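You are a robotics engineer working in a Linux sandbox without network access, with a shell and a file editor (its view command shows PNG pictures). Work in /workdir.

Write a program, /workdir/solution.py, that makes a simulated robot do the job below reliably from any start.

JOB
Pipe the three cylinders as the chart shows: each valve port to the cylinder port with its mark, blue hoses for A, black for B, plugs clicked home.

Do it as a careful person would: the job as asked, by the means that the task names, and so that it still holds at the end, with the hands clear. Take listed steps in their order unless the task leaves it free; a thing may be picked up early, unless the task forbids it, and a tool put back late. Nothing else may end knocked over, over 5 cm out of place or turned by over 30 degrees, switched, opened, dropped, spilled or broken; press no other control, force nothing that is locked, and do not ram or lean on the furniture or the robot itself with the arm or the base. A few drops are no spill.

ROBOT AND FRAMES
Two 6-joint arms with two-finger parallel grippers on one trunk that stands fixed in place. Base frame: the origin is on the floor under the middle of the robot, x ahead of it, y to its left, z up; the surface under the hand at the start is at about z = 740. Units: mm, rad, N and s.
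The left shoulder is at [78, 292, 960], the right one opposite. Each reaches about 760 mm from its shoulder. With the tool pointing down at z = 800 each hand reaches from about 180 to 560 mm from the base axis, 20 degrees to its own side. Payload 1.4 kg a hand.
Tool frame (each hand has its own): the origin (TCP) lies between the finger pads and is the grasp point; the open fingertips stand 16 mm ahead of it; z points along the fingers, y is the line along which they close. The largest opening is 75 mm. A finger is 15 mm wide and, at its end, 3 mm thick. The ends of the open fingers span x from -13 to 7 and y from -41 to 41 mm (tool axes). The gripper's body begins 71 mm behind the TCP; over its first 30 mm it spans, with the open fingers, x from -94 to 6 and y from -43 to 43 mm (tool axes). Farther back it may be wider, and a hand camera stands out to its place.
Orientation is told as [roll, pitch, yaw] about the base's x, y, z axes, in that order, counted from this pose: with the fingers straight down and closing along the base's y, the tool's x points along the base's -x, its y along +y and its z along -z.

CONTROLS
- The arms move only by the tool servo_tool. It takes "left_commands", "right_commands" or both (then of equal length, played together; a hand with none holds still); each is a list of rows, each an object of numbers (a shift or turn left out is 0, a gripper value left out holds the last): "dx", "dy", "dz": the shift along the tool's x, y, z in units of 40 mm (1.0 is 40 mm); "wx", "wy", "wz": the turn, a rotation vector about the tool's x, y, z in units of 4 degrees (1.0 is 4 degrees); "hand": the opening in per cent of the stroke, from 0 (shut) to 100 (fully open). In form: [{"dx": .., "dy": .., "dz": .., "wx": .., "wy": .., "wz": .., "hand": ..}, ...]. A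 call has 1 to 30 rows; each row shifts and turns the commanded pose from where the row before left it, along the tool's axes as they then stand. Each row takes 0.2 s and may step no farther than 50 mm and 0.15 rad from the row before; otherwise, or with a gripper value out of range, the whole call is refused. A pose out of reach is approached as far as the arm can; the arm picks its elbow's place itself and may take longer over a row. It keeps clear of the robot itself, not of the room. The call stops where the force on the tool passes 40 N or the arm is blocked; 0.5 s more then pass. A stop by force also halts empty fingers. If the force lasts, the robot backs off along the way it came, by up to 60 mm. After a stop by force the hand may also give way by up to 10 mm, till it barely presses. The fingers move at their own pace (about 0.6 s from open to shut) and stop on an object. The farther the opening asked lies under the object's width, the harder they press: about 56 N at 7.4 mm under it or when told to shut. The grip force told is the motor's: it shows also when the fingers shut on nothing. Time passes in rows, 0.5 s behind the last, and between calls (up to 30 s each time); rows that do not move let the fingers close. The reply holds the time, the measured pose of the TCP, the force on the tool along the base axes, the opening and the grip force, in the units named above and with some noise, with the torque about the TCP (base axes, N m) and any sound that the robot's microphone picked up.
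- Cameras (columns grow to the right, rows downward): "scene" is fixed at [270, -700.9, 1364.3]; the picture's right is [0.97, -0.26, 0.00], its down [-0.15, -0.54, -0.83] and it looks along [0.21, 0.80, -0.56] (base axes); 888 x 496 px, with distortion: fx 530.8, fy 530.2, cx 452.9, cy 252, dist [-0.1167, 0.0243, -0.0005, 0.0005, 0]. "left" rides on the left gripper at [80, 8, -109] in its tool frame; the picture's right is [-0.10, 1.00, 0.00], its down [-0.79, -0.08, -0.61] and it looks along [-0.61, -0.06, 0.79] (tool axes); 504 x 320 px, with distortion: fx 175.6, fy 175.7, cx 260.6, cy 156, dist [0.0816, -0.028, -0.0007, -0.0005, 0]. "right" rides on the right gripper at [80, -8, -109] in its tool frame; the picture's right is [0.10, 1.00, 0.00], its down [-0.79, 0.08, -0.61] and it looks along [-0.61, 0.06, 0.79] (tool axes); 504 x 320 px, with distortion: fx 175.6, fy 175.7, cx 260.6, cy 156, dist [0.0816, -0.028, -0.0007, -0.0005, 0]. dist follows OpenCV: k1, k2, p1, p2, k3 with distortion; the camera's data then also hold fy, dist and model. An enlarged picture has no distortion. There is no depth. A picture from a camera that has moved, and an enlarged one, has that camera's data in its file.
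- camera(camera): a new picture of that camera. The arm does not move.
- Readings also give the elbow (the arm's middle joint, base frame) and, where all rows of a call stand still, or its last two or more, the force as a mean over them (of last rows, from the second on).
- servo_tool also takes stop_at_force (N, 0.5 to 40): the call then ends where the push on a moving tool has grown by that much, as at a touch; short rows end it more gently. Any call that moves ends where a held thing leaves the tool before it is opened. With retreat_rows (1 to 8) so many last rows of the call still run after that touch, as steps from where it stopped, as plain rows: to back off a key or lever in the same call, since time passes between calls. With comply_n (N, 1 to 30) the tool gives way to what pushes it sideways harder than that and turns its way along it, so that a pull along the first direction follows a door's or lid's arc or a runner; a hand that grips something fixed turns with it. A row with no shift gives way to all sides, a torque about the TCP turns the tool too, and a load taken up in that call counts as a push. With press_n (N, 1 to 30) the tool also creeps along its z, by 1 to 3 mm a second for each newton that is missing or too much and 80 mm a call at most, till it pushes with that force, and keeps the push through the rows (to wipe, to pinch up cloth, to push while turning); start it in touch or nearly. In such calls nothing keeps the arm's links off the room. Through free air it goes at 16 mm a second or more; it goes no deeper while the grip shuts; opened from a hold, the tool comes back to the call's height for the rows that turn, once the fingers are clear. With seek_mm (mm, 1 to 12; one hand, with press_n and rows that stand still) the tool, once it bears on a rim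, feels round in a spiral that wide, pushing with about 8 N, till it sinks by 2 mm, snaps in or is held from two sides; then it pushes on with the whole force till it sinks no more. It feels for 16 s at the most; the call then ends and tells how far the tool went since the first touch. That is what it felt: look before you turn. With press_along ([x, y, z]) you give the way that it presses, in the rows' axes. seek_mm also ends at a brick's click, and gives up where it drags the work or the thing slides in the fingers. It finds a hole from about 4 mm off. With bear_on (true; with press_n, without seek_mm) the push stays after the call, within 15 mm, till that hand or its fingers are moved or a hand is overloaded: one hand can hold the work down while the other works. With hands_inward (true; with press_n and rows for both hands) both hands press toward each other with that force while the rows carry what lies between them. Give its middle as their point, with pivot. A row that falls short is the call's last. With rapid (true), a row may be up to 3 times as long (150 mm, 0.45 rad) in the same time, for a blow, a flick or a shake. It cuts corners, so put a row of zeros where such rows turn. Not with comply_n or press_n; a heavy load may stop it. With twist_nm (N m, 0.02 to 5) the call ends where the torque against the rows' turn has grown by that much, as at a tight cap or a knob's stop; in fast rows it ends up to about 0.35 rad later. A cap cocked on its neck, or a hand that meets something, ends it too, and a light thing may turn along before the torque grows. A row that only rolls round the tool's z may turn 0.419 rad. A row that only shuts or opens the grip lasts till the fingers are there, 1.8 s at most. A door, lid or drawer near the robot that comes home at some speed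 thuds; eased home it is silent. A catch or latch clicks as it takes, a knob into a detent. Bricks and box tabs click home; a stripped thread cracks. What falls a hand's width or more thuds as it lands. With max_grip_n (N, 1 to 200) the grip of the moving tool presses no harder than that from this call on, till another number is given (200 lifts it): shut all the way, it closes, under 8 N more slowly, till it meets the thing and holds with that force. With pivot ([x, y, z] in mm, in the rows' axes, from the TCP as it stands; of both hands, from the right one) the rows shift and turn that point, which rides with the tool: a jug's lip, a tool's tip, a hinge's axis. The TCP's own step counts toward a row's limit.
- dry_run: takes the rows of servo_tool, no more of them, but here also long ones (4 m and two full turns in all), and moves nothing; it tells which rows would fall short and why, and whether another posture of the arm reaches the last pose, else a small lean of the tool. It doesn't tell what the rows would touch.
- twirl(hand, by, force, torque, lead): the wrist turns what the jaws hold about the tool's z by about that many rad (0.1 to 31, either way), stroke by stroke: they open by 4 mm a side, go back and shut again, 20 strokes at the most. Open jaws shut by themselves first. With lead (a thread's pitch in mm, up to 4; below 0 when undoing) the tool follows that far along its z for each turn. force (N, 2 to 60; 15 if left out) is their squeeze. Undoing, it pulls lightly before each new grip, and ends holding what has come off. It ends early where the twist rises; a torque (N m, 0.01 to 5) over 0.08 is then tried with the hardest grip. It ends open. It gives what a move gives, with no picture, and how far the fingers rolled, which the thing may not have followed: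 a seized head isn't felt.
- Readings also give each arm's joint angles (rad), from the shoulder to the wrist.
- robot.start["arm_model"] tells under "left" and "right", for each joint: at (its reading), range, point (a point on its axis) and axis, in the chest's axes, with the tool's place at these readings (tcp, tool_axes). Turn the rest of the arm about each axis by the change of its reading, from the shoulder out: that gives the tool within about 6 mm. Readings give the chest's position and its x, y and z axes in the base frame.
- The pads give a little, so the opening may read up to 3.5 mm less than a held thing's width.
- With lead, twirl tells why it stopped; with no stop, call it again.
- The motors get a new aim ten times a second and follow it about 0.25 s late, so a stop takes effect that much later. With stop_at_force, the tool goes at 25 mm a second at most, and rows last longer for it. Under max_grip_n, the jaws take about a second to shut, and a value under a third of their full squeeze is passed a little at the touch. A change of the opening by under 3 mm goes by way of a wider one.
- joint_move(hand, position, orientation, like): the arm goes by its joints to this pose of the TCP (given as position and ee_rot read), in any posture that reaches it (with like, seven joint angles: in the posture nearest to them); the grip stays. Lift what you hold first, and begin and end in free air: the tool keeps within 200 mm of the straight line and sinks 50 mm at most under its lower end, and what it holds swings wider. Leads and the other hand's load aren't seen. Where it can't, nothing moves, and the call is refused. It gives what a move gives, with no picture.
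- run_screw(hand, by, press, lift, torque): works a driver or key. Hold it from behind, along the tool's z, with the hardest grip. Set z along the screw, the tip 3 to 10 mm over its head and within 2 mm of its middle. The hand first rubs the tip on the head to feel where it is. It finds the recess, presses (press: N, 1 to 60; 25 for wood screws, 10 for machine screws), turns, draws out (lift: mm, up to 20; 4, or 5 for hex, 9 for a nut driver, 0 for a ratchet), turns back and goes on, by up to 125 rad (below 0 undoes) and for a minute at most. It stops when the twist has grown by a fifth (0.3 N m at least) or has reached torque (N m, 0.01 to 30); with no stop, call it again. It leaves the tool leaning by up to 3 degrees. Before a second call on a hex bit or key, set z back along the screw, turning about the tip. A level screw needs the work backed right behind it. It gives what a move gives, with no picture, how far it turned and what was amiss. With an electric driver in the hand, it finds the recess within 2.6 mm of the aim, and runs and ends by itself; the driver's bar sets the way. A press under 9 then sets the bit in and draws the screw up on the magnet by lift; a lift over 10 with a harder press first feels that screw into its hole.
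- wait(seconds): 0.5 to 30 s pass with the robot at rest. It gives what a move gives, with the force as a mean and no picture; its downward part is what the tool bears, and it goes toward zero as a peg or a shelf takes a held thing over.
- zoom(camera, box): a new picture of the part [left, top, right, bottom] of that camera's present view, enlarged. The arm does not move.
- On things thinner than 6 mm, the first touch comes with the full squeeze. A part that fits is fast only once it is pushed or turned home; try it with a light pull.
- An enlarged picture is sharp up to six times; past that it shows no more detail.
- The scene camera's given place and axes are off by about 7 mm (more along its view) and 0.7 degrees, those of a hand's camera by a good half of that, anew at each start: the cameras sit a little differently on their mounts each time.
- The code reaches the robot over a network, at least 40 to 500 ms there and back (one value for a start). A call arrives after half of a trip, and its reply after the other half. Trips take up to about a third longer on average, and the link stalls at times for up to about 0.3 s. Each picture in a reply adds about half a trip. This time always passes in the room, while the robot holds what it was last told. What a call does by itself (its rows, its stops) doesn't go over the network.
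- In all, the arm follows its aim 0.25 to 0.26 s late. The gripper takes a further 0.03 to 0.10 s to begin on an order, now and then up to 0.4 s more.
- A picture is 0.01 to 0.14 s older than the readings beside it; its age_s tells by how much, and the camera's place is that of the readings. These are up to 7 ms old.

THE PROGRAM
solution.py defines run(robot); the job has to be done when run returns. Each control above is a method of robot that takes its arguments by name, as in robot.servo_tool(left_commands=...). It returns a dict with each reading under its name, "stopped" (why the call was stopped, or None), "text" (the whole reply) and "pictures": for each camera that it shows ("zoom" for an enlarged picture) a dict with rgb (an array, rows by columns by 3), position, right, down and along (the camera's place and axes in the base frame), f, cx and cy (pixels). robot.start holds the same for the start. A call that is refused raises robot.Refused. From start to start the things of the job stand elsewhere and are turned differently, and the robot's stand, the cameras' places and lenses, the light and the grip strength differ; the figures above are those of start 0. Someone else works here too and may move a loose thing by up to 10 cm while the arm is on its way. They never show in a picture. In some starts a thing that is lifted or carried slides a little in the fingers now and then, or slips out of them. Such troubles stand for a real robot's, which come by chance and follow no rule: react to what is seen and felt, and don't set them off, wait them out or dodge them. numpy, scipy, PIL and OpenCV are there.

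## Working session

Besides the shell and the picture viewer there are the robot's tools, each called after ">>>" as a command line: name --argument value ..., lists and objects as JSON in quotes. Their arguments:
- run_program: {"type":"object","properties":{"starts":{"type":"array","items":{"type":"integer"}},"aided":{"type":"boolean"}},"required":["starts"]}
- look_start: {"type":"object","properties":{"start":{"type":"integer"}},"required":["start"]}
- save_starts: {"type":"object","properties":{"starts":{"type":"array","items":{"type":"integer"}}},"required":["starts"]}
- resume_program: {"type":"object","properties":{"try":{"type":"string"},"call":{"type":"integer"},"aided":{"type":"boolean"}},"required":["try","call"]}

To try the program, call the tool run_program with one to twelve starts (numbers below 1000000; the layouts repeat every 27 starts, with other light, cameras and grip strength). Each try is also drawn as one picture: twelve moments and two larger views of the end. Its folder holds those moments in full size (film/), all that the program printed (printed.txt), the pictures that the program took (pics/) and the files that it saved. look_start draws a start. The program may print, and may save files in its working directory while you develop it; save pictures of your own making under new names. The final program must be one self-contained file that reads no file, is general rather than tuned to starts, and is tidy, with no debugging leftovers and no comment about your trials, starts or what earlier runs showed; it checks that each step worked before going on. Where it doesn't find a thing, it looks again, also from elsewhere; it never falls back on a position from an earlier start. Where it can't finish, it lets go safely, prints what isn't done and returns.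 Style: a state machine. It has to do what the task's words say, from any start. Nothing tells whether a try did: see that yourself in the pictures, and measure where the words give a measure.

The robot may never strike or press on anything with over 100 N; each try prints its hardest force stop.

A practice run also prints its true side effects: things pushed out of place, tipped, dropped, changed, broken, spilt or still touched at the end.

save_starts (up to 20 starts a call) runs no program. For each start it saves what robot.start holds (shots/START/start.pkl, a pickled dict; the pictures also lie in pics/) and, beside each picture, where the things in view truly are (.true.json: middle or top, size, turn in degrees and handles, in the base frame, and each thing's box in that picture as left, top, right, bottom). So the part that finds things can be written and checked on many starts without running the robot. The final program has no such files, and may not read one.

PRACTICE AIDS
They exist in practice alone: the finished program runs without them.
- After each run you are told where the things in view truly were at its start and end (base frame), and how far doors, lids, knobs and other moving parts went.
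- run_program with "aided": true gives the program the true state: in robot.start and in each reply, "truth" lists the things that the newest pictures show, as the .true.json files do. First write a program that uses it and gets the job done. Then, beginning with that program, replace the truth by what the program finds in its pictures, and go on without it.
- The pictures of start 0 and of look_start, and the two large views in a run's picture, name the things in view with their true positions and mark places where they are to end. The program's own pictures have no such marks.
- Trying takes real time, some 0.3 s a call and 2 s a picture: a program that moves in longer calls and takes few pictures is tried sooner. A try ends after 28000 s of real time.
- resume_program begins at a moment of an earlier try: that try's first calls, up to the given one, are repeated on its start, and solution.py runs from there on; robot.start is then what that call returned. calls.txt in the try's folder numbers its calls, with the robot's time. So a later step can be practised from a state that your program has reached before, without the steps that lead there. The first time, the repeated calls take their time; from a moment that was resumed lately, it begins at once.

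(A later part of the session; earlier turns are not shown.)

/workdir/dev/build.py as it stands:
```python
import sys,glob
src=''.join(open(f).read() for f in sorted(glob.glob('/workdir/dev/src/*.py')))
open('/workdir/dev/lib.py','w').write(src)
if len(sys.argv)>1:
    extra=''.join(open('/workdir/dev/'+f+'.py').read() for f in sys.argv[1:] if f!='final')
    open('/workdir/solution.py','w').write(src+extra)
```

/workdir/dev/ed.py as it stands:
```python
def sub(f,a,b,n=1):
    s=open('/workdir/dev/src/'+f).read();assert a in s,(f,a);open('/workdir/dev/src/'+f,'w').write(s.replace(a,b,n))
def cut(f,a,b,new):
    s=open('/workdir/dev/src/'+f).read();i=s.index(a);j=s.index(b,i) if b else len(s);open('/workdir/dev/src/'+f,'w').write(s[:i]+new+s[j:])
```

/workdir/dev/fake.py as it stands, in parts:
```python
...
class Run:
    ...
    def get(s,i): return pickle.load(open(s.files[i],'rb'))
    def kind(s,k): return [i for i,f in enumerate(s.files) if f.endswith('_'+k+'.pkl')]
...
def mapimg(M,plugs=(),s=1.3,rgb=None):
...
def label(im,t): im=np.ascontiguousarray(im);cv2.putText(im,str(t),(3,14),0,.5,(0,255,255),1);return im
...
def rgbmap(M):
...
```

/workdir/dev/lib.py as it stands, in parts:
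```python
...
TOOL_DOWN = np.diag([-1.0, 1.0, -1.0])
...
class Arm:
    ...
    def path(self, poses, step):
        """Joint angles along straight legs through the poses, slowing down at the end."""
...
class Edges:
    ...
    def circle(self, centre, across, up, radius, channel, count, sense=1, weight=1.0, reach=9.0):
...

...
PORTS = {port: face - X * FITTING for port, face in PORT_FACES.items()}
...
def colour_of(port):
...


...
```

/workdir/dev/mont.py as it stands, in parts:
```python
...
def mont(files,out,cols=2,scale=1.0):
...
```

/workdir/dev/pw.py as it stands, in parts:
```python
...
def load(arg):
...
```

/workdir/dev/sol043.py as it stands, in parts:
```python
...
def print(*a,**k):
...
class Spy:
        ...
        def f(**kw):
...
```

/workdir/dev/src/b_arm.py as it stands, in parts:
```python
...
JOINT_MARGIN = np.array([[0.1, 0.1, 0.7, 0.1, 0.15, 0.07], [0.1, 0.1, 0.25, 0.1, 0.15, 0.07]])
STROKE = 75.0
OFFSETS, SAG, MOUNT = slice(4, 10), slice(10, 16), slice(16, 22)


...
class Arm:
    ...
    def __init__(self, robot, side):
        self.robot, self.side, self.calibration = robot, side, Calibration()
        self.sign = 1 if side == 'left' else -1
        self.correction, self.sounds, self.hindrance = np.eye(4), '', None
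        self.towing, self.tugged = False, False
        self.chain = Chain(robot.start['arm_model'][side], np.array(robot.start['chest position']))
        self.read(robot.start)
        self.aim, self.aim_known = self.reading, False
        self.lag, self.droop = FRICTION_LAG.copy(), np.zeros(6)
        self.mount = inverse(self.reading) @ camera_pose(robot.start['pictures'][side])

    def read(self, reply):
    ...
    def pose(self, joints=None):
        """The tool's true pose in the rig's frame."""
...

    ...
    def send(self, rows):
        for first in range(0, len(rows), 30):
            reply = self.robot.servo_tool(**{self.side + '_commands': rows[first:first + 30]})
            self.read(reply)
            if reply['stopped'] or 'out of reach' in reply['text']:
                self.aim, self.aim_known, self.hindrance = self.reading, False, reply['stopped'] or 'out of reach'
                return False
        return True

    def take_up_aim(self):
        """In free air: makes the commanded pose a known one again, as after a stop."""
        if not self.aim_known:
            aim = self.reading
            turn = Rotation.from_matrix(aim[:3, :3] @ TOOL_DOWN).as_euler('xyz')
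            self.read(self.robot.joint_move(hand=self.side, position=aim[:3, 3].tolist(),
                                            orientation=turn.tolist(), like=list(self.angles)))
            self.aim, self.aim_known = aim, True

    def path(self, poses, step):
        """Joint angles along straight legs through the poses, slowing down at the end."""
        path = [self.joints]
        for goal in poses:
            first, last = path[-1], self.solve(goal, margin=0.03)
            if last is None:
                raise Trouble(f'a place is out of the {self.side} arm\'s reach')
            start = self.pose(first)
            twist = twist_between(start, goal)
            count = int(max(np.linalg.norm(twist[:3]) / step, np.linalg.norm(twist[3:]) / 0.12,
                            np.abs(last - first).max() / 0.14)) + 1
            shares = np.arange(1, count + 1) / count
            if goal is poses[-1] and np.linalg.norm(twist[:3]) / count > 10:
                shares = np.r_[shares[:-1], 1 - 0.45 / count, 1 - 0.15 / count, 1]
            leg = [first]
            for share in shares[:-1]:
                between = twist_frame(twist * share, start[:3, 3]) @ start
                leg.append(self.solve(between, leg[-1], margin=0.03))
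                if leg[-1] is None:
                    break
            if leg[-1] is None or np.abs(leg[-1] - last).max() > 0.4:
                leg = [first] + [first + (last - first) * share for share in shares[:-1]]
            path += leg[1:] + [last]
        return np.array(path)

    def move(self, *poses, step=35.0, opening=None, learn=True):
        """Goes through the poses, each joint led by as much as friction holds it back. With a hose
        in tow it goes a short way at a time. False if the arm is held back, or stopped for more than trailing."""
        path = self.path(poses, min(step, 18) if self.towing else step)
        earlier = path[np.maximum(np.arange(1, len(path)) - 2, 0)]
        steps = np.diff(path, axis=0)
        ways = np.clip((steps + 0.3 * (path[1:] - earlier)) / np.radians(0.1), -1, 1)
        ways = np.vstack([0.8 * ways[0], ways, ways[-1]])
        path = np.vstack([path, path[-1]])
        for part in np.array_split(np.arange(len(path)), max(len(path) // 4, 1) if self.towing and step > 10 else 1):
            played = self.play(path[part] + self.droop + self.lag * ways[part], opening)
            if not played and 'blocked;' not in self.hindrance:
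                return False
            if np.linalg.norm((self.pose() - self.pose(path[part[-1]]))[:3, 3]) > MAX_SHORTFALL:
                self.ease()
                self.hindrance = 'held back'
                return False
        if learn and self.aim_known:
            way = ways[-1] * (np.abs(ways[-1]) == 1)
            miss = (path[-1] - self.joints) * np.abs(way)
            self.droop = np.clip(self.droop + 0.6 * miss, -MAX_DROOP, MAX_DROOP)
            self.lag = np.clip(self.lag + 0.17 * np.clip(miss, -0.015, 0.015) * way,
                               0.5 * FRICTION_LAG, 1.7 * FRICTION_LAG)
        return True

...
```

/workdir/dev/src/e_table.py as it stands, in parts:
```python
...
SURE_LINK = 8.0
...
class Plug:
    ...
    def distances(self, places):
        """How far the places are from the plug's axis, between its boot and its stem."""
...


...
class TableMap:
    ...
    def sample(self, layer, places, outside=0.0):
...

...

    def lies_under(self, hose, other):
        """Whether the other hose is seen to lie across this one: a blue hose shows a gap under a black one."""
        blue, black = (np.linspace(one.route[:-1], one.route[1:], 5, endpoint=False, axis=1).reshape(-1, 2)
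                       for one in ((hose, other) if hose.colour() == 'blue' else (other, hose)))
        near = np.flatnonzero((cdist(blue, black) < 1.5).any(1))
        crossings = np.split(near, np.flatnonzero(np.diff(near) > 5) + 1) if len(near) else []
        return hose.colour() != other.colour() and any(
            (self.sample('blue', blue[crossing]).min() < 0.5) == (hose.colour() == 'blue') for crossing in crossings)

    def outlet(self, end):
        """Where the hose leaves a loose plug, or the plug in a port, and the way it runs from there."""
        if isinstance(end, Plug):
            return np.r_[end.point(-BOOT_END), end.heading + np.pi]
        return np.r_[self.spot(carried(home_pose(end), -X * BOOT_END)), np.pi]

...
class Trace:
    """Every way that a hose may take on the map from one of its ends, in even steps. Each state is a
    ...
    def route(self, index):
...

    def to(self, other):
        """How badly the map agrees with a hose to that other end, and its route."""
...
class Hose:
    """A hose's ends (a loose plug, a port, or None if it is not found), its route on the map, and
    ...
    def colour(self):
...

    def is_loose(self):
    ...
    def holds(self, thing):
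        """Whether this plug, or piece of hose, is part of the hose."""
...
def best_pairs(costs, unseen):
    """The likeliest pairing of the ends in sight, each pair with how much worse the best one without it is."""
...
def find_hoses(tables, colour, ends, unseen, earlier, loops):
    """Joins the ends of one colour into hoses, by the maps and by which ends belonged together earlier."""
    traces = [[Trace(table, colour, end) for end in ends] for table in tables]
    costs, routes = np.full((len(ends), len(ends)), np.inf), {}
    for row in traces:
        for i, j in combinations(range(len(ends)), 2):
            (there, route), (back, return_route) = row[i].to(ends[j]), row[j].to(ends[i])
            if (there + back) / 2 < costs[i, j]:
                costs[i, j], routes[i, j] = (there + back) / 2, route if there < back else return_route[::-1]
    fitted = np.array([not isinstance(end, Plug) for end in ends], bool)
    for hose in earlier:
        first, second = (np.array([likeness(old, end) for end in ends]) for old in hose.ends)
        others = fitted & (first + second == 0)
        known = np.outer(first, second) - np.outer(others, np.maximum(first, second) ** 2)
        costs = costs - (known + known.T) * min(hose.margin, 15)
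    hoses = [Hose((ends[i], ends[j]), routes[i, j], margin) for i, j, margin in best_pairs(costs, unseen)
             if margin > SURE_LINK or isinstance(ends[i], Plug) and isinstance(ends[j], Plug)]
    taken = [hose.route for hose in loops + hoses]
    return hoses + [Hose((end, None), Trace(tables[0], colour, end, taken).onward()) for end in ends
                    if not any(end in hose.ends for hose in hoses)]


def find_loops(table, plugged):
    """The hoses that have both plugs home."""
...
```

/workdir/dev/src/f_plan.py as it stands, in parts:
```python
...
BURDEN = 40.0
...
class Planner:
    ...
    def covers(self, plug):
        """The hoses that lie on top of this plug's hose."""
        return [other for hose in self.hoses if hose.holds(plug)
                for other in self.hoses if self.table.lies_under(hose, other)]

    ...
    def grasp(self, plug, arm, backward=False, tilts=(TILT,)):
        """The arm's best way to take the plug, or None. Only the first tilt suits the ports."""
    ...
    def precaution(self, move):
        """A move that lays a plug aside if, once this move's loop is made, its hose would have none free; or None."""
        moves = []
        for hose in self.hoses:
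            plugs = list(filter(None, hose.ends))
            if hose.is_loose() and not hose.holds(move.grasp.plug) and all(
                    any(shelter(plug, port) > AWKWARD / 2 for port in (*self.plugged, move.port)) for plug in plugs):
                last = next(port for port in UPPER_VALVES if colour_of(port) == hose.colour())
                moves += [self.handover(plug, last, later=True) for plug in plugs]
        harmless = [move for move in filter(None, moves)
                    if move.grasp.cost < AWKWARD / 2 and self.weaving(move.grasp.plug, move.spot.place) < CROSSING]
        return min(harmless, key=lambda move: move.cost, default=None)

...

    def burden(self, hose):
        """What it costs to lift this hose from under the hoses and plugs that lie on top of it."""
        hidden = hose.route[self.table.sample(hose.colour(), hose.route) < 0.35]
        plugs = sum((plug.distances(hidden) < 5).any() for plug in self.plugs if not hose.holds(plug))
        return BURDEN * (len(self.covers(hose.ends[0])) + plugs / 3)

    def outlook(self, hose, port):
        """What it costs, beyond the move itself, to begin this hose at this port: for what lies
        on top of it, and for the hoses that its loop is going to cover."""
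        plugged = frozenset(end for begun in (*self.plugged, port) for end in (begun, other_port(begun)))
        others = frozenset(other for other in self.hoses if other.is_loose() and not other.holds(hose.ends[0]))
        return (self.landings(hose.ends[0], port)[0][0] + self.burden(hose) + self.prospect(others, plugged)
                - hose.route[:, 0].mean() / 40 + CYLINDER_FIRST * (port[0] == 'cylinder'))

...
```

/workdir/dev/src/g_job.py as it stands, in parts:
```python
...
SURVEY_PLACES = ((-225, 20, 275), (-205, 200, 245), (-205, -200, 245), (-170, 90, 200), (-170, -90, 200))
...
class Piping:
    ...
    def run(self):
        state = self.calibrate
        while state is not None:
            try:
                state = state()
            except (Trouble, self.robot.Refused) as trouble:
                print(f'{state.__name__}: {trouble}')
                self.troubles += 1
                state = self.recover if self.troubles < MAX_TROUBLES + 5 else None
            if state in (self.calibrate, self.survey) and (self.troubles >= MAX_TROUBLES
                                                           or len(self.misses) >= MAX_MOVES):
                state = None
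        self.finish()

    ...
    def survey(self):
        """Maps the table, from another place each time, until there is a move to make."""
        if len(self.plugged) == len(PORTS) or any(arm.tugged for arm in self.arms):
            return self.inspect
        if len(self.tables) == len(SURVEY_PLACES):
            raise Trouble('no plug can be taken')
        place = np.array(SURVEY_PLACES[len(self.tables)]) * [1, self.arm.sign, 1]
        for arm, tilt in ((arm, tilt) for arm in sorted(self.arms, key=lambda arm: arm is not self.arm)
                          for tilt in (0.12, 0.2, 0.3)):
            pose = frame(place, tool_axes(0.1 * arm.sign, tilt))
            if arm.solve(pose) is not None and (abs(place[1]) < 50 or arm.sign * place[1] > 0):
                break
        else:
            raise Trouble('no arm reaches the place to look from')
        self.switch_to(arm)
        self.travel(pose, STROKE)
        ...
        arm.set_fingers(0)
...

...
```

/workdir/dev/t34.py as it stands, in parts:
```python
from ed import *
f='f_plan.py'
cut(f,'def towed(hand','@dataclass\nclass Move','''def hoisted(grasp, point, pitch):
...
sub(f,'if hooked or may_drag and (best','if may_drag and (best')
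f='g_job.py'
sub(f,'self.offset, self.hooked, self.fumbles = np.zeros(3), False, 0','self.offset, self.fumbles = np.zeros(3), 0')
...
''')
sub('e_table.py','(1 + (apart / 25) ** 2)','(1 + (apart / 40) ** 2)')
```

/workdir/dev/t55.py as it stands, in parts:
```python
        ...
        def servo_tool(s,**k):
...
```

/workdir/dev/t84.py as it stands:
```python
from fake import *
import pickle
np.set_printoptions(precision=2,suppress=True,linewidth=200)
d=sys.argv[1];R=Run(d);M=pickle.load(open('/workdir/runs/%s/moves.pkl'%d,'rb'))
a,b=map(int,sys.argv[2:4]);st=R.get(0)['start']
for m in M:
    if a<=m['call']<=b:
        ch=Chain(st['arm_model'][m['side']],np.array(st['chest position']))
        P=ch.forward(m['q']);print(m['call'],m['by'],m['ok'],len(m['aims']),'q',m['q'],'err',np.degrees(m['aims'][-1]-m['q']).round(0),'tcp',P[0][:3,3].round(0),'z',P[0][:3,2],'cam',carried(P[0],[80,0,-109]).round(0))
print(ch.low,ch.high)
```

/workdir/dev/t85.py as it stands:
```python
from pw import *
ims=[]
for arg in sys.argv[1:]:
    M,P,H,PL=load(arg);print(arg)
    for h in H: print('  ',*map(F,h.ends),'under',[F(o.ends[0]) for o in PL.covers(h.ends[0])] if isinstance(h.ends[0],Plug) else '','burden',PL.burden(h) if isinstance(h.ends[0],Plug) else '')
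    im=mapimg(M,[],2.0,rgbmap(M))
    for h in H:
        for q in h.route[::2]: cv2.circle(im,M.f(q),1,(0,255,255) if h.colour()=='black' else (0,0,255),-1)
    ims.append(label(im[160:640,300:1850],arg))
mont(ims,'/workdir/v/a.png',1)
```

View /workdir/v/a.png

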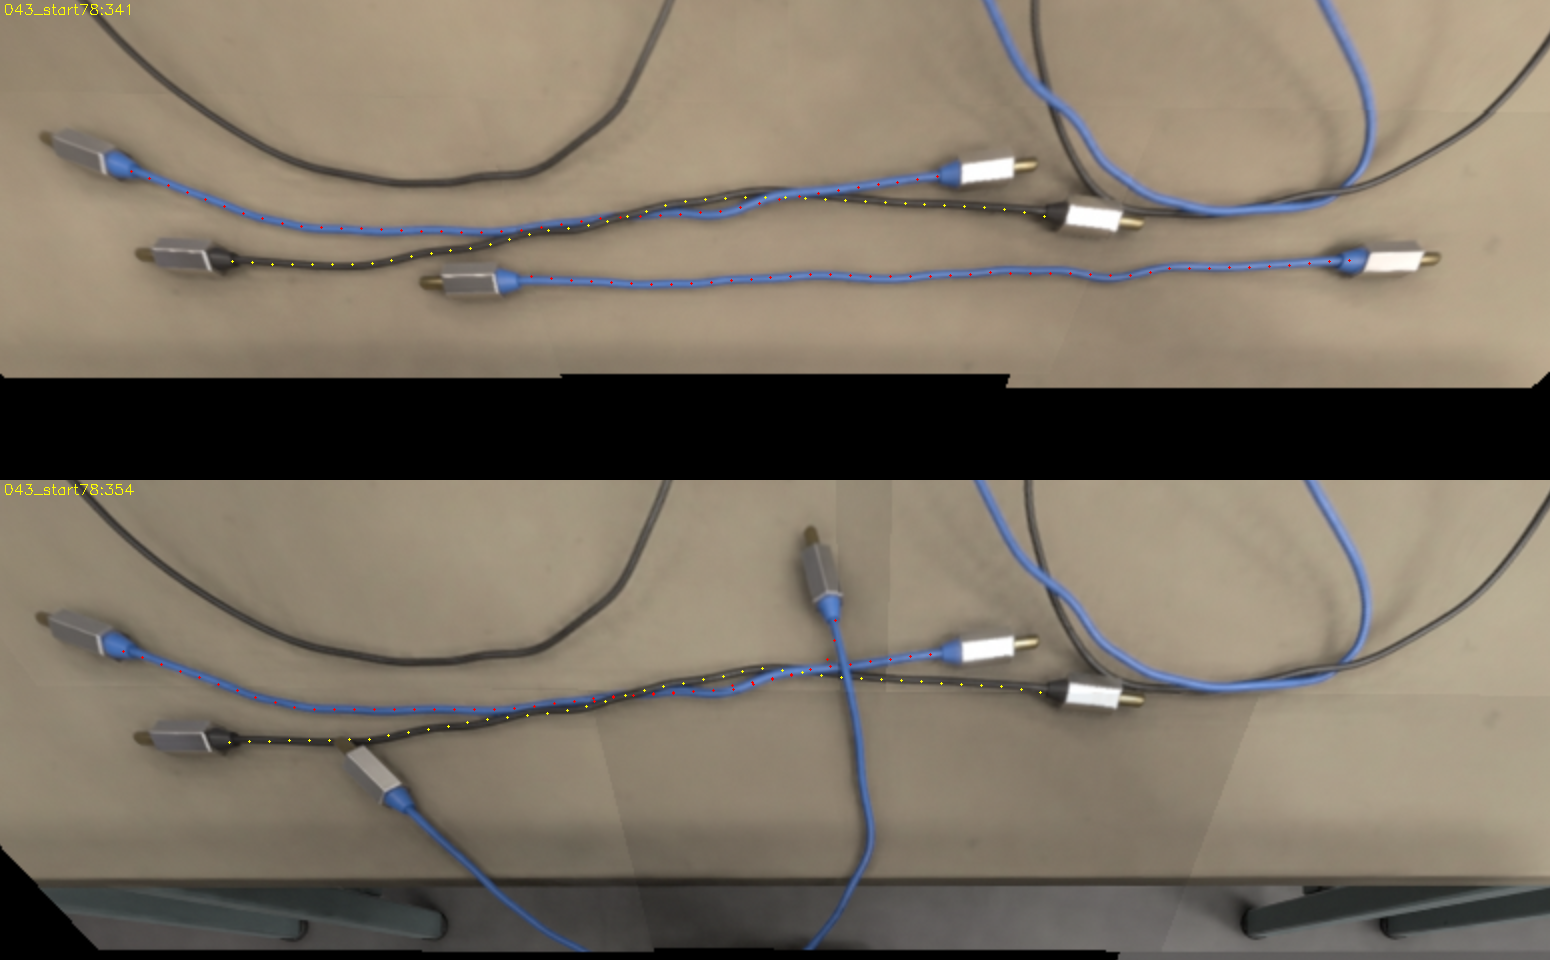

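```bash
cd /workdir/dev; cp -r src src_bak13; for r in 033 034 036 037 039 042 043; do for d in ../runs/${r}_*; do n=$(grep -c "no plug can be taken" $d/dev.txt); [ $n -gt 0 ] && echo $d $n $(grep -c ^HOME $d/dev.txt); done; done
cat > /tmp/e3.py <<'EOF'
from ed import *
# A
sub('b_arm.py',"STROKE = 75.0\n","STROKE = 75.0\nMAX_ROWS = 30\n")
sub('b_arm.py',"""        for first in range(0, len(rows), 30):
            reply = self.robot.servo_tool(**{self.side + '_commands': rows[first:first + 30]})""",
"""        for first in range(0, len(rows), MAX_ROWS):
            reply = self.robot.servo_tool(**{self.side + '_commands': rows[first:first + MAX_ROWS]})""")
sub('b_arm.py',"""        for part in np.array_split(np.arange(len(path)), max(len(path) // 4, 1) if self.towing and step > 10 else 1):
""","""        parts = max(len(path) // 4, 1) if self.towing and step > 10 else (len(path) - 1) // MAX_ROWS + 1
        for part in np.array_split(np.arange(len(path)), parts):
""")
# B
cut('b_arm.py','    def take_up_aim','    def path',
'''    def take_up_aim(self, may_go_back=True):
        """In free air: makes the commanded pose a known one again, as after a stop. If the arm is too
        near the robot's body for that, it first goes back to where it was last free."""
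        if not self.aim_known:
            aim = self.reading
            turn = Rotation.from_matrix(aim[:3, :3] @ TOOL_DOWN).as_euler('xyz')
            try:
                self.read(self.robot.joint_move(hand=self.side, position=aim[:3, 3].tolist(),
                                                orientation=turn.tolist(), like=list(self.angles)))
            except self.robot.Refused:
                if not may_go_back:
                    raise
                self.move(self.pose(self.last_free), learn=False)
                return self.take_up_aim(may_go_back=False)
            self.aim, self.aim_known = aim, True
        self.last_free = self.joints

''')
sub('b_arm.py',"        self.aim, self.aim_known = self.reading, False\n        self.lag,","        self.aim, self.aim_known, self.last_free = self.reading, False, self.joints\n        self.lag,")
# C
sub('g_job.py',"""        if len(self.tables) == len(SURVEY_PLACES):
""","""        if len(self.tables) == len(SURVEY_PLACES):
            self.troubles += 3
""")
# D
sub('f_plan.py',"""            if hose.is_loose() and not hose.holds(move.grasp.plug) and all(""","""            if hose.is_loose() and not hose.holds(move.grasp.plug) and not self.covers(plugs[0]) and all(""")
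# G
cut('e_table.py','    def lies_under','    def outlet',
'''    def crossings(self, hose, other):
        """For each place along a hose where one of the other colour crosses it, whether that one lies on top:
        a blue hose shows a gap under a black one."""
        own, others = (np.linspace(one.route[:-1], one.route[1:], 5, endpoint=False, axis=1).reshape(-1, 2)
                       for one in (hose, other))
        apart, is_blue = cdist(own, others), hose.colour() == 'blue'
        gap = self.sample('blue', own if is_blue else others[apart.argmin(1)]) < 0.5
        near = np.flatnonzero((apart.min(1) < 1.5) & (hose.colour() != other.colour()))
        return [gap[crossing].any() == is_blue
                for crossing in np.split(near, np.flatnonzero(np.diff(near) > 5) + 1) if len(crossing)]

''')
sub('f_plan.py',"if self.table.lies_under(hose, other)]","if any(self.table.crossings(hose, other))]")
cut('f_plan.py','    def burden','    def outlook',
'''    def burden(self, hose):
        """What it costs to lift this hose, by its first end, from under the hoses and plugs that lie on top of it.
        Of two hoses that are twisted together, an end that lies on top is the one to lift."""
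        hidden = hose.route[self.table.sample(hose.colour(), hose.route) < 0.35]
        plugs = sum((plug.distances(hidden) < 5).any() for plug in self.plugs if not hose.holds(plug))
        crossed = [self.table.crossings(hose, other) for other in self.covers(hose.ends[0])]
        return BURDEN * (sum(1 + (not all(on_top) and on_top[0]) / 2 for on_top in crossed) + plugs / 3)

''')
EOF
PYTHONPATH=. python3 /tmp/e3.py; grep -n "lies_under" src/* hooks.py; python3 build.py; python3 t85.py 043_start78:341 043_start78:354; grep -n "thud" ../runs/043_start78/dev.txt; python3 t84.py 043_start78 478 498 | cut -c1-125
```

```text
../runs/036_start54 4 12
../runs/037_start43 2 13
../runs/039_start62 12 10
../runs/039_start64 3 10
../runs/043_start78 14 10
043_start78:341
   blu(-147,-83,-84) blu(-137,367,70) under ['bla(-189,317,86)'] burden 40.0
   blu(-190,-286,-90) blu(-201,173,91) under [] burden 0.0
   bla(-189,317,86) bla(-171,-136,-95) under ['blu(-147,-83,-84)'] burden 40.0
043_start78:354
   blu(-208,223,46) blu(-108,-1,15) under ['bla(-190,318,89)'] burden 60.0
   blu(-137,368,71) blu(-144,-84,-83) under ['bla(-190,318,89)'] burden 60.0
   bla(-190,318,89) bla(-168,-136,-98) under ['blu(-208,223,46)', 'blu(-137,368,71)'] burden 93.33333333333334
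283:   extra 492 {'heard': 'thud, thud'}
480 move True 8 q [0.17 0.25 2.46 0.3  2.14 1.39] err [ 0.  1.  1. -1.  1.  0.] tcp [330. 307. 781.] z [ 0.2   0.51 -0.84] ca
481 move True 5 q [0.18 0.34 2.48 0.21 2.14 1.39] err [ 0.  1.  1. -2.  0. -0.] tcp [326. 308. 759.] z [ 0.19  0.52 -0.83] ca
482 push True 4 q [0.17 0.34 2.48 0.2  2.15 1.4 ] err [ 0.  2.  1. -1. -1. -0.] tcp [329. 308. 759.] z [ 0.19  0.52 -0.83] ca
483 move True 5 q [0.17 0.09 2.38 0.51 2.14 1.39] err [ 0. -1. -1.  2. -1. -0.] tcp [338. 305. 833.] z [ 0.22  0.51 -0.83] ca
484 move True 4 q [0.17 0.04 2.35 0.62 2.14 1.39] err [ 0. -1. -1.  1.  0.  0.] tcp [330. 307. 850.] z [ 0.2   0.51 -0.84] ca
485 move True 5 q [ 0.08 -0.01  2.27  0.74  2.32  1.41] err [-1. -1. -1.  1.  2.  1.] tcp [335. 361. 890.] z [ 0.15  0.67 -0.
486 move True 5 q [-0.06 -0.    2.15  0.82  2.55  1.42] err [-1.  1. -1.  1.  2. -0.] tcp [339. 431. 939.] z [ 0.05  0.84 -0.
487 move True 4 q [-0.03 -0.41  2.46  0.23  2.69  0.81] err [-0. -1.  1. -5.  2. -4.] tcp [ 328.  445. 1006.] z [ 0.3   0.91 
488 move True 4 q [-0.15 -0.69  2.72 -0.48  2.43  0.15] err [-0. -0.  1. -4. -2. -2.] tcp [ 326.  462. 1071.] z [0.54 0.84 0.
489 move True 4 q [-0.47 -0.75  2.79 -0.8   1.84  0.01] err [-1.  0.  0. -3. -4.  1.] tcp [ 327.  484. 1130.] z [0.69 0.65 0.
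490 move True 4 q [-0.58 -0.72  2.79 -0.91  1.62  0.04] err [-1.  0. -1. -2. -1.  1.] tcp [ 331.  484. 1150.] z [0.74 0.54 0.
491 move True 29 q [-0.58 -0.77  2.6  -0.7   1.62  0.04] err [-0. -0. -1.  1. -0. -0.] tcp [ 329.  483. 1206.] z [0.73 0.53 0
492 move True 27 q [-0.58 -0.74  2.4  -0.52  1.62  0.04] err [-0.  0. -1.  1. -1. -0.] tcp [ 332.  485. 1254.] z [0.73 0.54 0
494 move True 43 q [-0.58 -0.73  2.76 -0.88  1.62  0.04] err [-0.  0.  1. -2. -0. -0.] tcp [ 331.  484. 1162.] z [0.74 0.54 0
496 move True 44 q [ 0.71  0.17  2.14 -0.02  1.05 -0.41] err [ 0.  1. -1. -1.  1.  1.] tcp [341. -30. 918.] z [ 0.17 -0.8  -0
497 move True 5 q [ 0.75  0.17  2.19 -0.04  1.38 -0.08] err [ 1.  0.  1. -0.  2.  2.] tcp [349. -11. 894.] z [ 0.39 -0.63 -0.
498 move True 5 q [0.8  0.25 2.13 0.09 1.76 0.35] err [ 0.  1. -1.  1.  2.  2.] tcp [362.  13. 867.] z [ 0.57 -0.31 -0.77] ca
[-2.58 -1.54  0.03 -1.54  0.03 -2.06] [3.02 2.06 3.05 1.54 3.11 2.06]
```

```bash
cd /workdir/dev; cat > /tmp/e4.py <<'EOF'
from ed import *
sub('g_job.py',"self.troubles += 3\n","self.troubles += 1\n")
sub('e_table.py',"""    fitted = np.array([not isinstance(end, Plug) for end in ends], bool)
""","""    fitted, misfits, hoses = np.array([not isinstance(end, Plug) for end in ends], bool), costs, []
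""")
cut('e_table.py',"    hoses = [Hose((ends[i], ends[j]), routes[i, j], margin) for i, j, margin in best_pairs","    taken = [hose.route for hose in loops + hoses]",
'''    for i, j, margin in sorted(best_pairs(costs, unseen), key=lambda pair: misfits[pair[:2]]):
        if any((cdist(routes[i, j], hose.route).min(1) < 4).mean() > 0.2 for hose in hoses):
            routes[i, j] = Trace(tables[0], colour, ends[i], [hose.route for hose in hoses]).to(ends[j])[1]
        if margin > SURE_LINK or not fitted[[i, j]].any():
            hoses.append(Hose((ends[i], ends[j]), routes[i, j], margin))
''')
sub('e_table.py','''"""Joins the ends of one colour into hoses, by the maps and by which ends belonged together earlier."""''',
'''"""Joins the ends of one colour into hoses, by the maps and by which ends belonged together earlier.
    A route that runs along a likelier one is traced anew."""''')
EOF
PYTHONPATH=. python3 /tmp/e4.py; python3 build.py
cat > t86.py <<'EOF'
from pw import *
import re
# plans whose logged routes overlap: retrace
C=[]
for d in sorted(glob.glob('/workdir/runs/04[23]*')):
    R=Run(os.path.basename(d))
    for i in R.kind('plan'):
        H=[(e,r) for e,r,m in R.get(i)['hoses'] if e[1] is not None];col=lambda e:e[0] if len(e)>2 else colour_of(e)
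        if any(col(a[0][0])==col(b[0][0]) and (cdist(a[1],b[1]).min(1)<4).mean()>.2 for a,b in combinations(H,2)): C.append('%s:%d'%(os.path.basename(d),i+1))
print(len(C),C);ims=[]
for arg in C[::-1][::max(len(C)//10,1)][:12]:
    M,P,H,PL=load(arg);im=mapimg(M,[],1.0,rgbmap(M));N=[]
    for c in('blue','black'):
        ends=[e for h in H for e in h.ends if e is not None and h.colour()==c];un=sum(colour_of(p)==c for p in PORTS if p not in M.plugged)-sum(isinstance(e,Plug) for e in ends)
        N+=find_hoses([M],c,ends,un,[h for h in H if h.ends[1] is not None],find_loops(M,M.plugged))
    for k,h in enumerate(N):
        for q in h.route[k%2::2]: cv2.circle(im,M.f(q+[k-2,0]),1,[(0,255,255),(0,0,255),(0,255,0),(255,0,255),(255,255,255),(255,255,0),(0,0,0)][k%7],-1)
    ims.append(cv2.resize(label(im[:,20:-20],arg),None,fx=.72,fy=.72,interpolation=cv2.INTER_AREA))
mont(ims,'/workdir/v/a.png',2)
EOF
time python3 t86.py
```

```text
3 ['042_start68:169', '043_start77:101', '043_start78:354']
real	0m10.888s
user	0m10.702s
sys	0m0.344s
```

View /workdir/v/a.png

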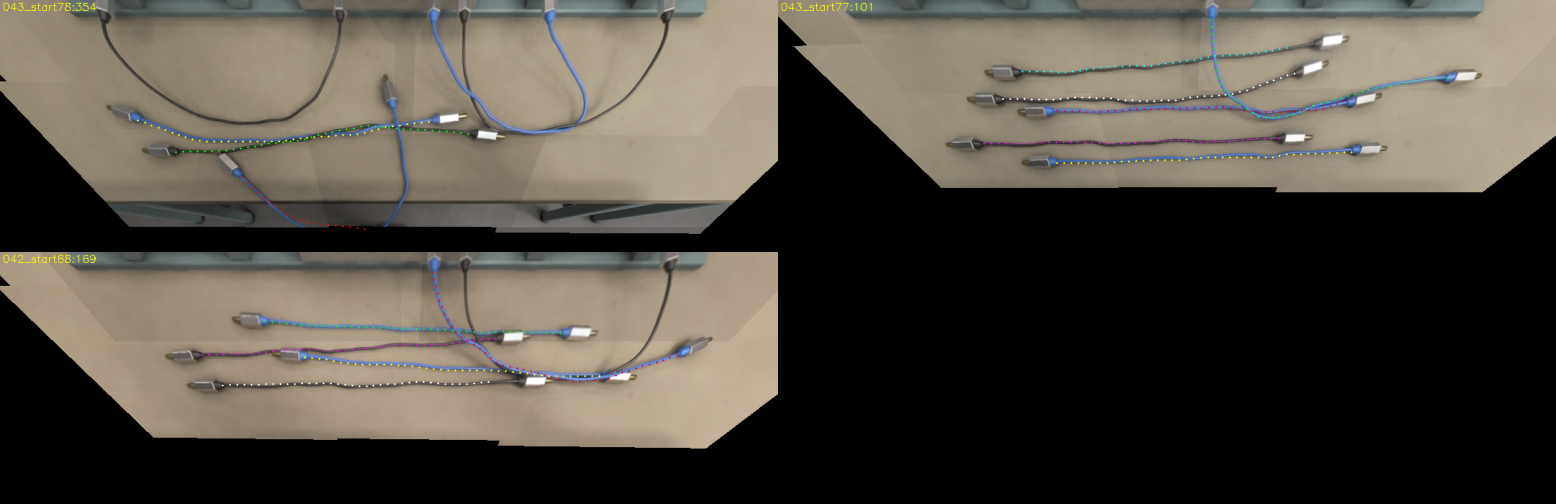

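```bash
cd /workdir/dev; for s in 75 84 76; do echo == $s; grep -v "^   loc\|^   steer\|^   push\|^   tip\|^align\|^enter\|^   out\|^pick call\|fit count\|fit [^p]\|links\|^   count\|extra\|^recover" ../runs/043_start$s/dev.txt | grep -B3 -A2 "^pick:\|^hoist:" | cut -c1-200; done
```

```text
== 75
   fit pick 224 0.27 [-8.1  0.6 -8.6  4.  -1.   4.3] blu(-184,-361,-123|0.81)
   fit pick 224 0.53 [ 1.6 -5.1 -3.7 -2.3  5.  10.8] blu(-184,-361,-123|0.81)
   fit pick 224 0.62 [-3.3  0.3 -5.  13.3  1.2  0.2] blu(-184,-361,-123|0.81)
pick: there is no room to take the plug
PLAN 3s right blu(-184,-361,-124|0.81) sw 168 ln -0 t 30 gc 11.8 -> v1A blu(-185,0,-100|0.00) c 59  pic 249
   fit pick 251 0.38 [-5.9 -4.6  0.5 -4.7 12.4 11.8] blu(-184,-361,-124|0.81)
   fit pick 251 0.55 [-1.1 -4.6 -8.6 -5.3  5.  11.7] blu(-184,-361,-124|0.81)
   fit pick 251 0.54 [ 0.6 -0.3  1.1  0.2 -0.6 -0.1] blu(-184,-361,-124|0.81)
pick: there is no room to take the plug
PLAN 2s right blu(-184,-361,-125|0.81) sw 192 ln 0 t 6 gc 15.8 -> v1A blu(-185,0,-100|0.00) c 63  pic 276
   fit pick 278 0.59 [-2.9 -2.9  2.9  8.  13.3 12.6] blu(-184,-361,-125|0.81)
== 84
HOME v3A tries 0 n 1
PLAN 0s right blu(-24,-328,-39|0.65) sw 12 ln 22 t 30 gc 13.4 -> c3A None c 13  pic 81
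   fit pick 83 0.74 [ 3.7 -3.7 -3.1 -1.6 -1.2  0.2] blu(-24,-328,-39|0.65)
pick: there is no room to take the plug
PLAN 0s right blu(-24,-328,-39|0.65) sw 12 ln 22 t 30 gc 20.4 -> c3A None c 20  pic 104
   fit pick 106 0.73 [ 4.  -3.4 -3.7 -1.9 -1.2  0.1] blu(-24,-328,-39|0.65)
pick: there is no room to take the plug
PLAN 0s right blu(-71,-288,-39|0.00) sw 0 ln 0 t 30 gc 0.0 -> DRAG blu(-80,-307,-98|0.00) c 2 land blu(-80,-307,-98|0.00) pic 129
drag call 138 pic 131
--
HOME c1B tries 0 n 6
PLAN 1s left blu(-228,-228,-90|0.93) sw -12 ln 12 t 30 gc 9.5 -> v1A None c 38 land blu(-130,460,90|0.00) pic 282
   fit pick 284 0.73 [-0.8 -4.   2.9 10.8  0.7  0. ] blu(-228,-228,-90|0.93)
pick: there is no room to take the plug
PLAN 1s right blu(-228,-227,-91|0.94) sw 180 ln 0 t 30 gc 3.0 -> v1A blu(-185,0,-70|0.00) c 43  pic 299
   fit pick 301 0.68 [-4.3 -0.7 -0.4  0.2  1.5  0.8] blu(-228,-227,-91|0.94)
--
PLAN 1s left blu(-212,357,46|0.90) sw 12 ln 0 t 30 gc 1.8 -> v1A None c 26 land blu(-130,460,90|0.00) pic 312
   fit pick 314 0.71 [-1.  -2.  -1.  -0.  -0.3 -0.4] blu(-212,357,46|0.90)
   ! 492 servo_tool None ["left hand out of reach, approached as far as the arm can: row 4 (row 4: the arm would meet the robot's body; short by 13.0 mm and 0.0 rad)"]
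pick: the left arm did not get there: out of reach
PLAN 1s left blu(-210,360,46|0.93) sw 24 ln 0 t 30 gc 5.5 -> v1A None c 30 land blu(-130,460,90|0.00) pic 329
   fit pick 331 0.68 [-4.5 -1.9 -0.1 -1.1 -0.4 -0.7] blu(-210,360,46|0.93)
== 76
PLAN 0s left blu(-128,192,93|0.55) sw -24 ln -0 t 30 gc 10.5 -> v2A None c 17 land blu(-170,384,90|0.00) pic 483
   fit pick 485 0.74 [-1.3  2.  -0.2  6.1 -0.1 -1.3] blu(-128,192,93|0.55)
   gap 14.2
hoist: a place is out of the left arm's reach
PLAN 0s left blu(-194,309,59|0.88) sw 12 ln 0 t 30 gc 1.3 -> v2A None c 11 land blu(-170,384,90|0.00) pic 496
   fit pick 498 0.71 [-5.4 -0.7 -0.  -2.7 -0.5 -0.5] blu(-194,309,59|0.88)
```

```bash
cd /workdir/dev; python3 - <<'EOF'
import cv2,glob,numpy as np
ims=[]
for s in (75,76,77,79,80,81,83,84):
    im=cv2.imread('/workdir/runs/043_start%d/film.png'%s);fs=sorted(glob.glob('/workdir/runs/043_start%d/film/*'%s));print(s,im.shape,[f.split('/')[-1] for f in fs][-3:])
EOF
grep -n "force\|40 N" ../runs/043_start{76,77,80,84}/dev.txt | cut -c1-200
```

```text
75 (1000, 1280, 3) ['09_1003s.png', '10_1171s.png', '11_1300s.png']
76 (1000, 1280, 3) ['09_1024s.png', '10_1270s.png', '11_1464s.png']
77 (1000, 1280, 3) ['09_1001s.png', '10_1173s.png', '11_1309s.png']
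79 (1000, 1280, 3) ['09_845s.png', '10_988s.png', '11_1100s.png']
80 (1000, 1280, 3) ['09_998s.png', '10_1232s.png', '11_1381s.png']
81 (1000, 1280, 3) ['09_912s.png', '10_1071s.png', '11_1191s.png']
83 (1000, 1280, 3) ['09_859s.png', '10_1008s.png', '11_1156s.png']
84 (1000, 1280, 3) ['09_999s.png', '10_1167s.png', '11_1312s.png']
../runs/043_start76/dev.txt:276:   ! 382 servo_tool stopped in row 5 (right hand): the force on the tool passed its limit at 40 []
../runs/043_start77/dev.txt:353:   ! 568 servo_tool stopped in row 5 (right hand): the force on the tool passed its limit at 40 []
../runs/043_start80/dev.txt:415:   ! 741 servo_tool stopped in row 5 (left hand): the force on the tool passed its limit at 40  []
../runs/043_start84/dev.txt:83:   ! 140 servo_tool stopped in row 5 (right hand): the force on the tool passed its limit at 40 []
../runs/043_start84/dev.txt:243:   ! 465 servo_tool stopped in row 5 (right hand): the force on the tool passed its limit at 40 []
../runs/043_start84/dev.txt:266:   ! 519 servo_tool stopped in row 5 (left hand): the force on the tool passed its limit at 40  []
../runs/043_start84/dev.txt:318:   ! 624 servo_tool stopped in row 2 (left hand): the force on the tool passed its limit at 40  []
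```

```bash
cd /workdir/dev; for a in 76:382 77:568 80:741 84:140 84:465 84:519 84:624; do s=${a%:*}; c=${a#*:}; python3 t84.py 043_start$s $((c-1)) $((c+1)) | head -3 | cut -c1-118; echo; done; python3 - <<'EOF'
import cv2,glob,numpy as np
from mont import mont
ims=[cv2.imread('/workdir/runs/043_start%d/film.png'%s)[600:] for s in (80,77)]
mont(ims,'/workdir/v/a.png',1)
EOF
```

```text
381 move True 8 q [-0.12  0.11  2.65  0.38  2.05  1.49] err [ 0.  0.  1. -0.  0.  0.] tcp [ 245. -361.  776.] z [-0.05
382 move False 5 q [-0.12  0.2   2.69  0.26  2.06  1.48] err [ 0.  1.  1. -2.  1. -0.] tcp [ 239. -361.  755.] z [-0.0
383 push True 4 q [-0.12  0.2   2.69  0.25  2.06  1.48] err [ 0.  2.  1. -2. -0.  0.] tcp [ 241. -361.  755.] z [-0.06

567 move True 3 q [-0.06  0.28  2.44  0.43  2.11  1.4 ] err [ 0. -1.  1.  0.  1.  1.] tcp [ 295. -363.  776.] z [-0.04
568 move False 5 q [-0.07  0.36  2.46  0.34  2.11  1.4 ] err [-0.  2.  1. -2. -1. -1.] tcp [ 291. -363.  754.] z [-0.0
569 push True 4 q [-0.07  0.36  2.46  0.33  2.1   1.4 ] err [ 0.  2.  1. -2. -1.  0.] tcp [ 292. -363.  754.] z [-0.05

740 move True 8 q [ 0.4   0.27  2.49 -0.14  1.61  0.02] err [ 0.  1.  0. -1.  1.  0.] tcp [356. 182. 779.] z [ 0.47 -0
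741 move False 5 q [ 0.4   0.36  2.5  -0.22  1.61  0.02] err [ 0.  2.  1. -3.  0.  0.] tcp [352. 183. 757.] z [ 0.46 -
742 push True 4 q [ 0.4   0.36  2.51 -0.22  1.61  0.02] err [ 0.  2.  1. -2.  0.  0.] tcp [352. 183. 756.] z [ 0.46 -0

139 move True 8 q [-0.04  0.36  2.35  0.03  1.87  0.65] err [-1.  1.  1. -2. -1. -1.] tcp [ 392. -336.  776.] z [ 0.36
140 move False 5 q [-0.04  0.44  2.37 -0.05  1.87  0.65] err [-1.  3.  1. -4. -1. -1.] tcp [ 388. -336.  752.] z [ 0.3
141 push True 4 q [-0.04  0.44  2.36 -0.06  1.87  0.65] err [-1.  3.  1. -3. -0. -1.] tcp [ 388. -336.  752.] z [ 0.35

464 move True 3 q [-0.19  0.16  2.64  0.51  1.01 -1.72] err [ 0.  1.  1. -0. -0.  0.] tcp [ 235. -282.  775.] z [-0.04
465 move False 5 q [-0.2   0.25  2.65  0.41  1.01 -1.72] err [-0.  2.  1. -3. -0. -1.] tcp [ 232. -282.  756.] z [-0.0
466 push True 4 q [-0.2   0.25  2.65  0.41  1.01 -1.72] err [-0.  2.  1. -3.  0. -0.] tcp [ 234. -282.  756.] z [-0.04

518 move True 3 q [0.25 0.11 2.65 0.39 2.12 1.4 ] err [ 0.  1. -1.  0.  0.  1.] tcp [252. 302. 779.] z [ 0.12  0.51 -0
519 move False 5 q [0.25 0.21 2.68 0.28 2.12 1.41] err [ 0.  2.  1. -3. -0.  1.] tcp [247. 303. 757.] z [ 0.11  0.51 -
520 push True 4 q [0.26 0.22 2.68 0.27 2.12 1.41] err [-0.  2.  1. -2. -1.  1.] tcp [249. 303. 757.] z [ 0.12  0.51 -0

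623 move True 5 q [ 0.06  0.26  2.67 -0.17  1.84  0.42] err [ 0.  2.  0. -3. -0. -0.] tcp [311. 314. 751.] z [ 0.37  0
624 push False 4 q [ 0.06  0.27  2.67 -0.2   1.84  0.42] err [ 0.  2.  0. -1. -0.  1.] tcp [317. 313. 751.] z [ 0.39  
625 move True 5 q [ 0.06 -0.04  2.55  0.21  1.84  0.43] err [ 0. -1. -0.  1.  0.  1.] tcp [326. 312. 828.] z [ 0.41  0
```

View /workdir/v/a.png

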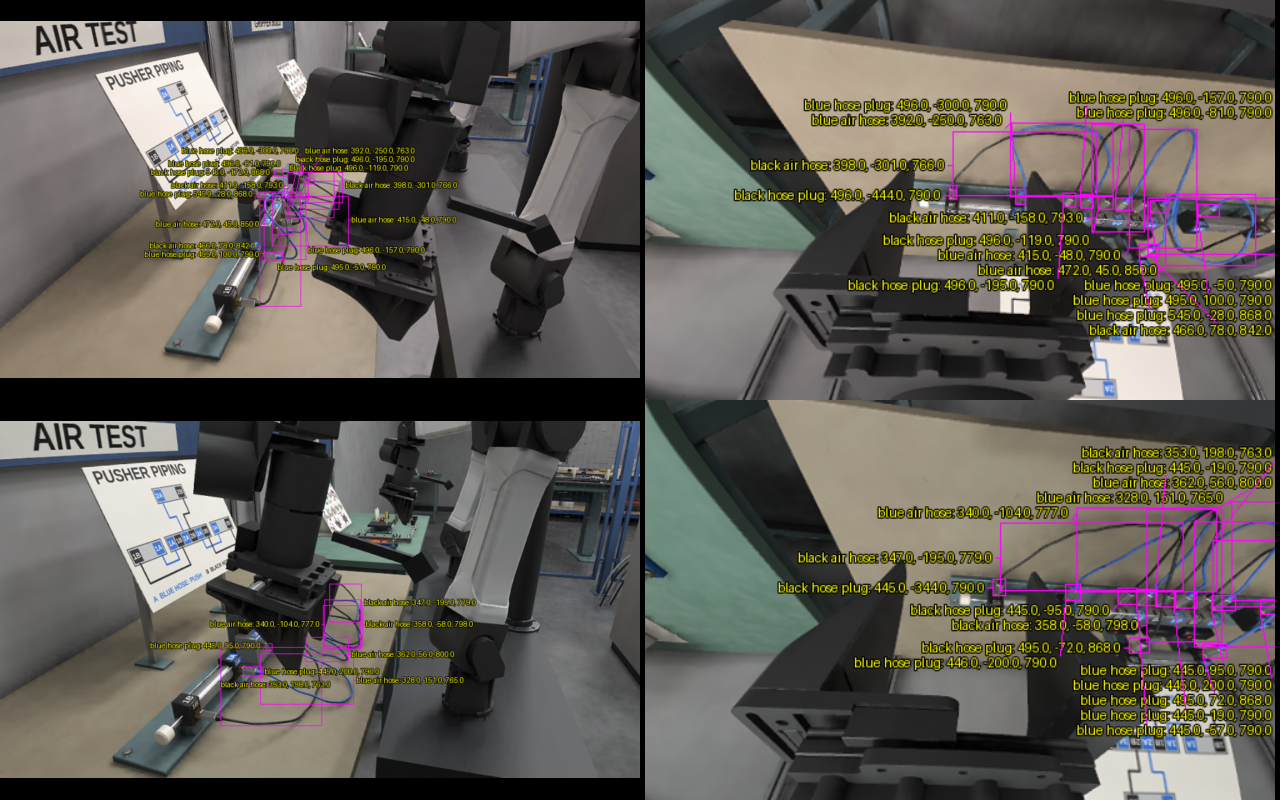

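```bash
cd /workdir/dev; grep "^PLAN" ../runs/043_start80/dev.txt | tail -8 | cut -c1-160; python3 rv.py 043_start80:330:8 043_start75:150:4 043_start76:440:2
```

```text
PLAN 0s left blu(-114,434,82|0.89) sw 0 ln 0 t 30 gc 0.0 -> c1A None c 0  pic 353
PLAN 3s right bla(-190,288,91|0.91) sw 0 ln 0 t 30 gc 3.1 -> v2B None c 35 land bla(-190,-384,-90|0.00) pic 378
PLAN 0s right bla(-177,-322,-69|0.84) sw 0 ln 0 t 30 gc 0.0 -> c2B None c 0  pic 403
PLAN 2s right blu(-143,-205,-87|0.00) sw 0 ln 0 t 30 gc 0.0 -> DRAG blu(-160,-271,-92|0.00) c 4 land blu(-159,-249,-92|0.00) pic 428
PLAN 2s right blu(-137,29,109|0.90) sw 0 ln 0 t 30 gc 0.0 -> v2A blu(-185,30,35|0.00) c 19  pic 441
PLAN 1s left blu(-185,34,46|0.96) sw 0 ln 0 t 30 gc 1.1 -> v2A None c 10 land blu(-130,384,90|0.00) pic 456
PLAN 0s left blu(-155,280,-19|0.84) sw 0 ln 0 t 30 gc 9.8 -> c2A None c 10  pic 481
PLAN 0s left blu(-151,361,33|0.86) sw 0 ln 0 t 30 gc 3.4 -> c2A None c 3  pic 533
```

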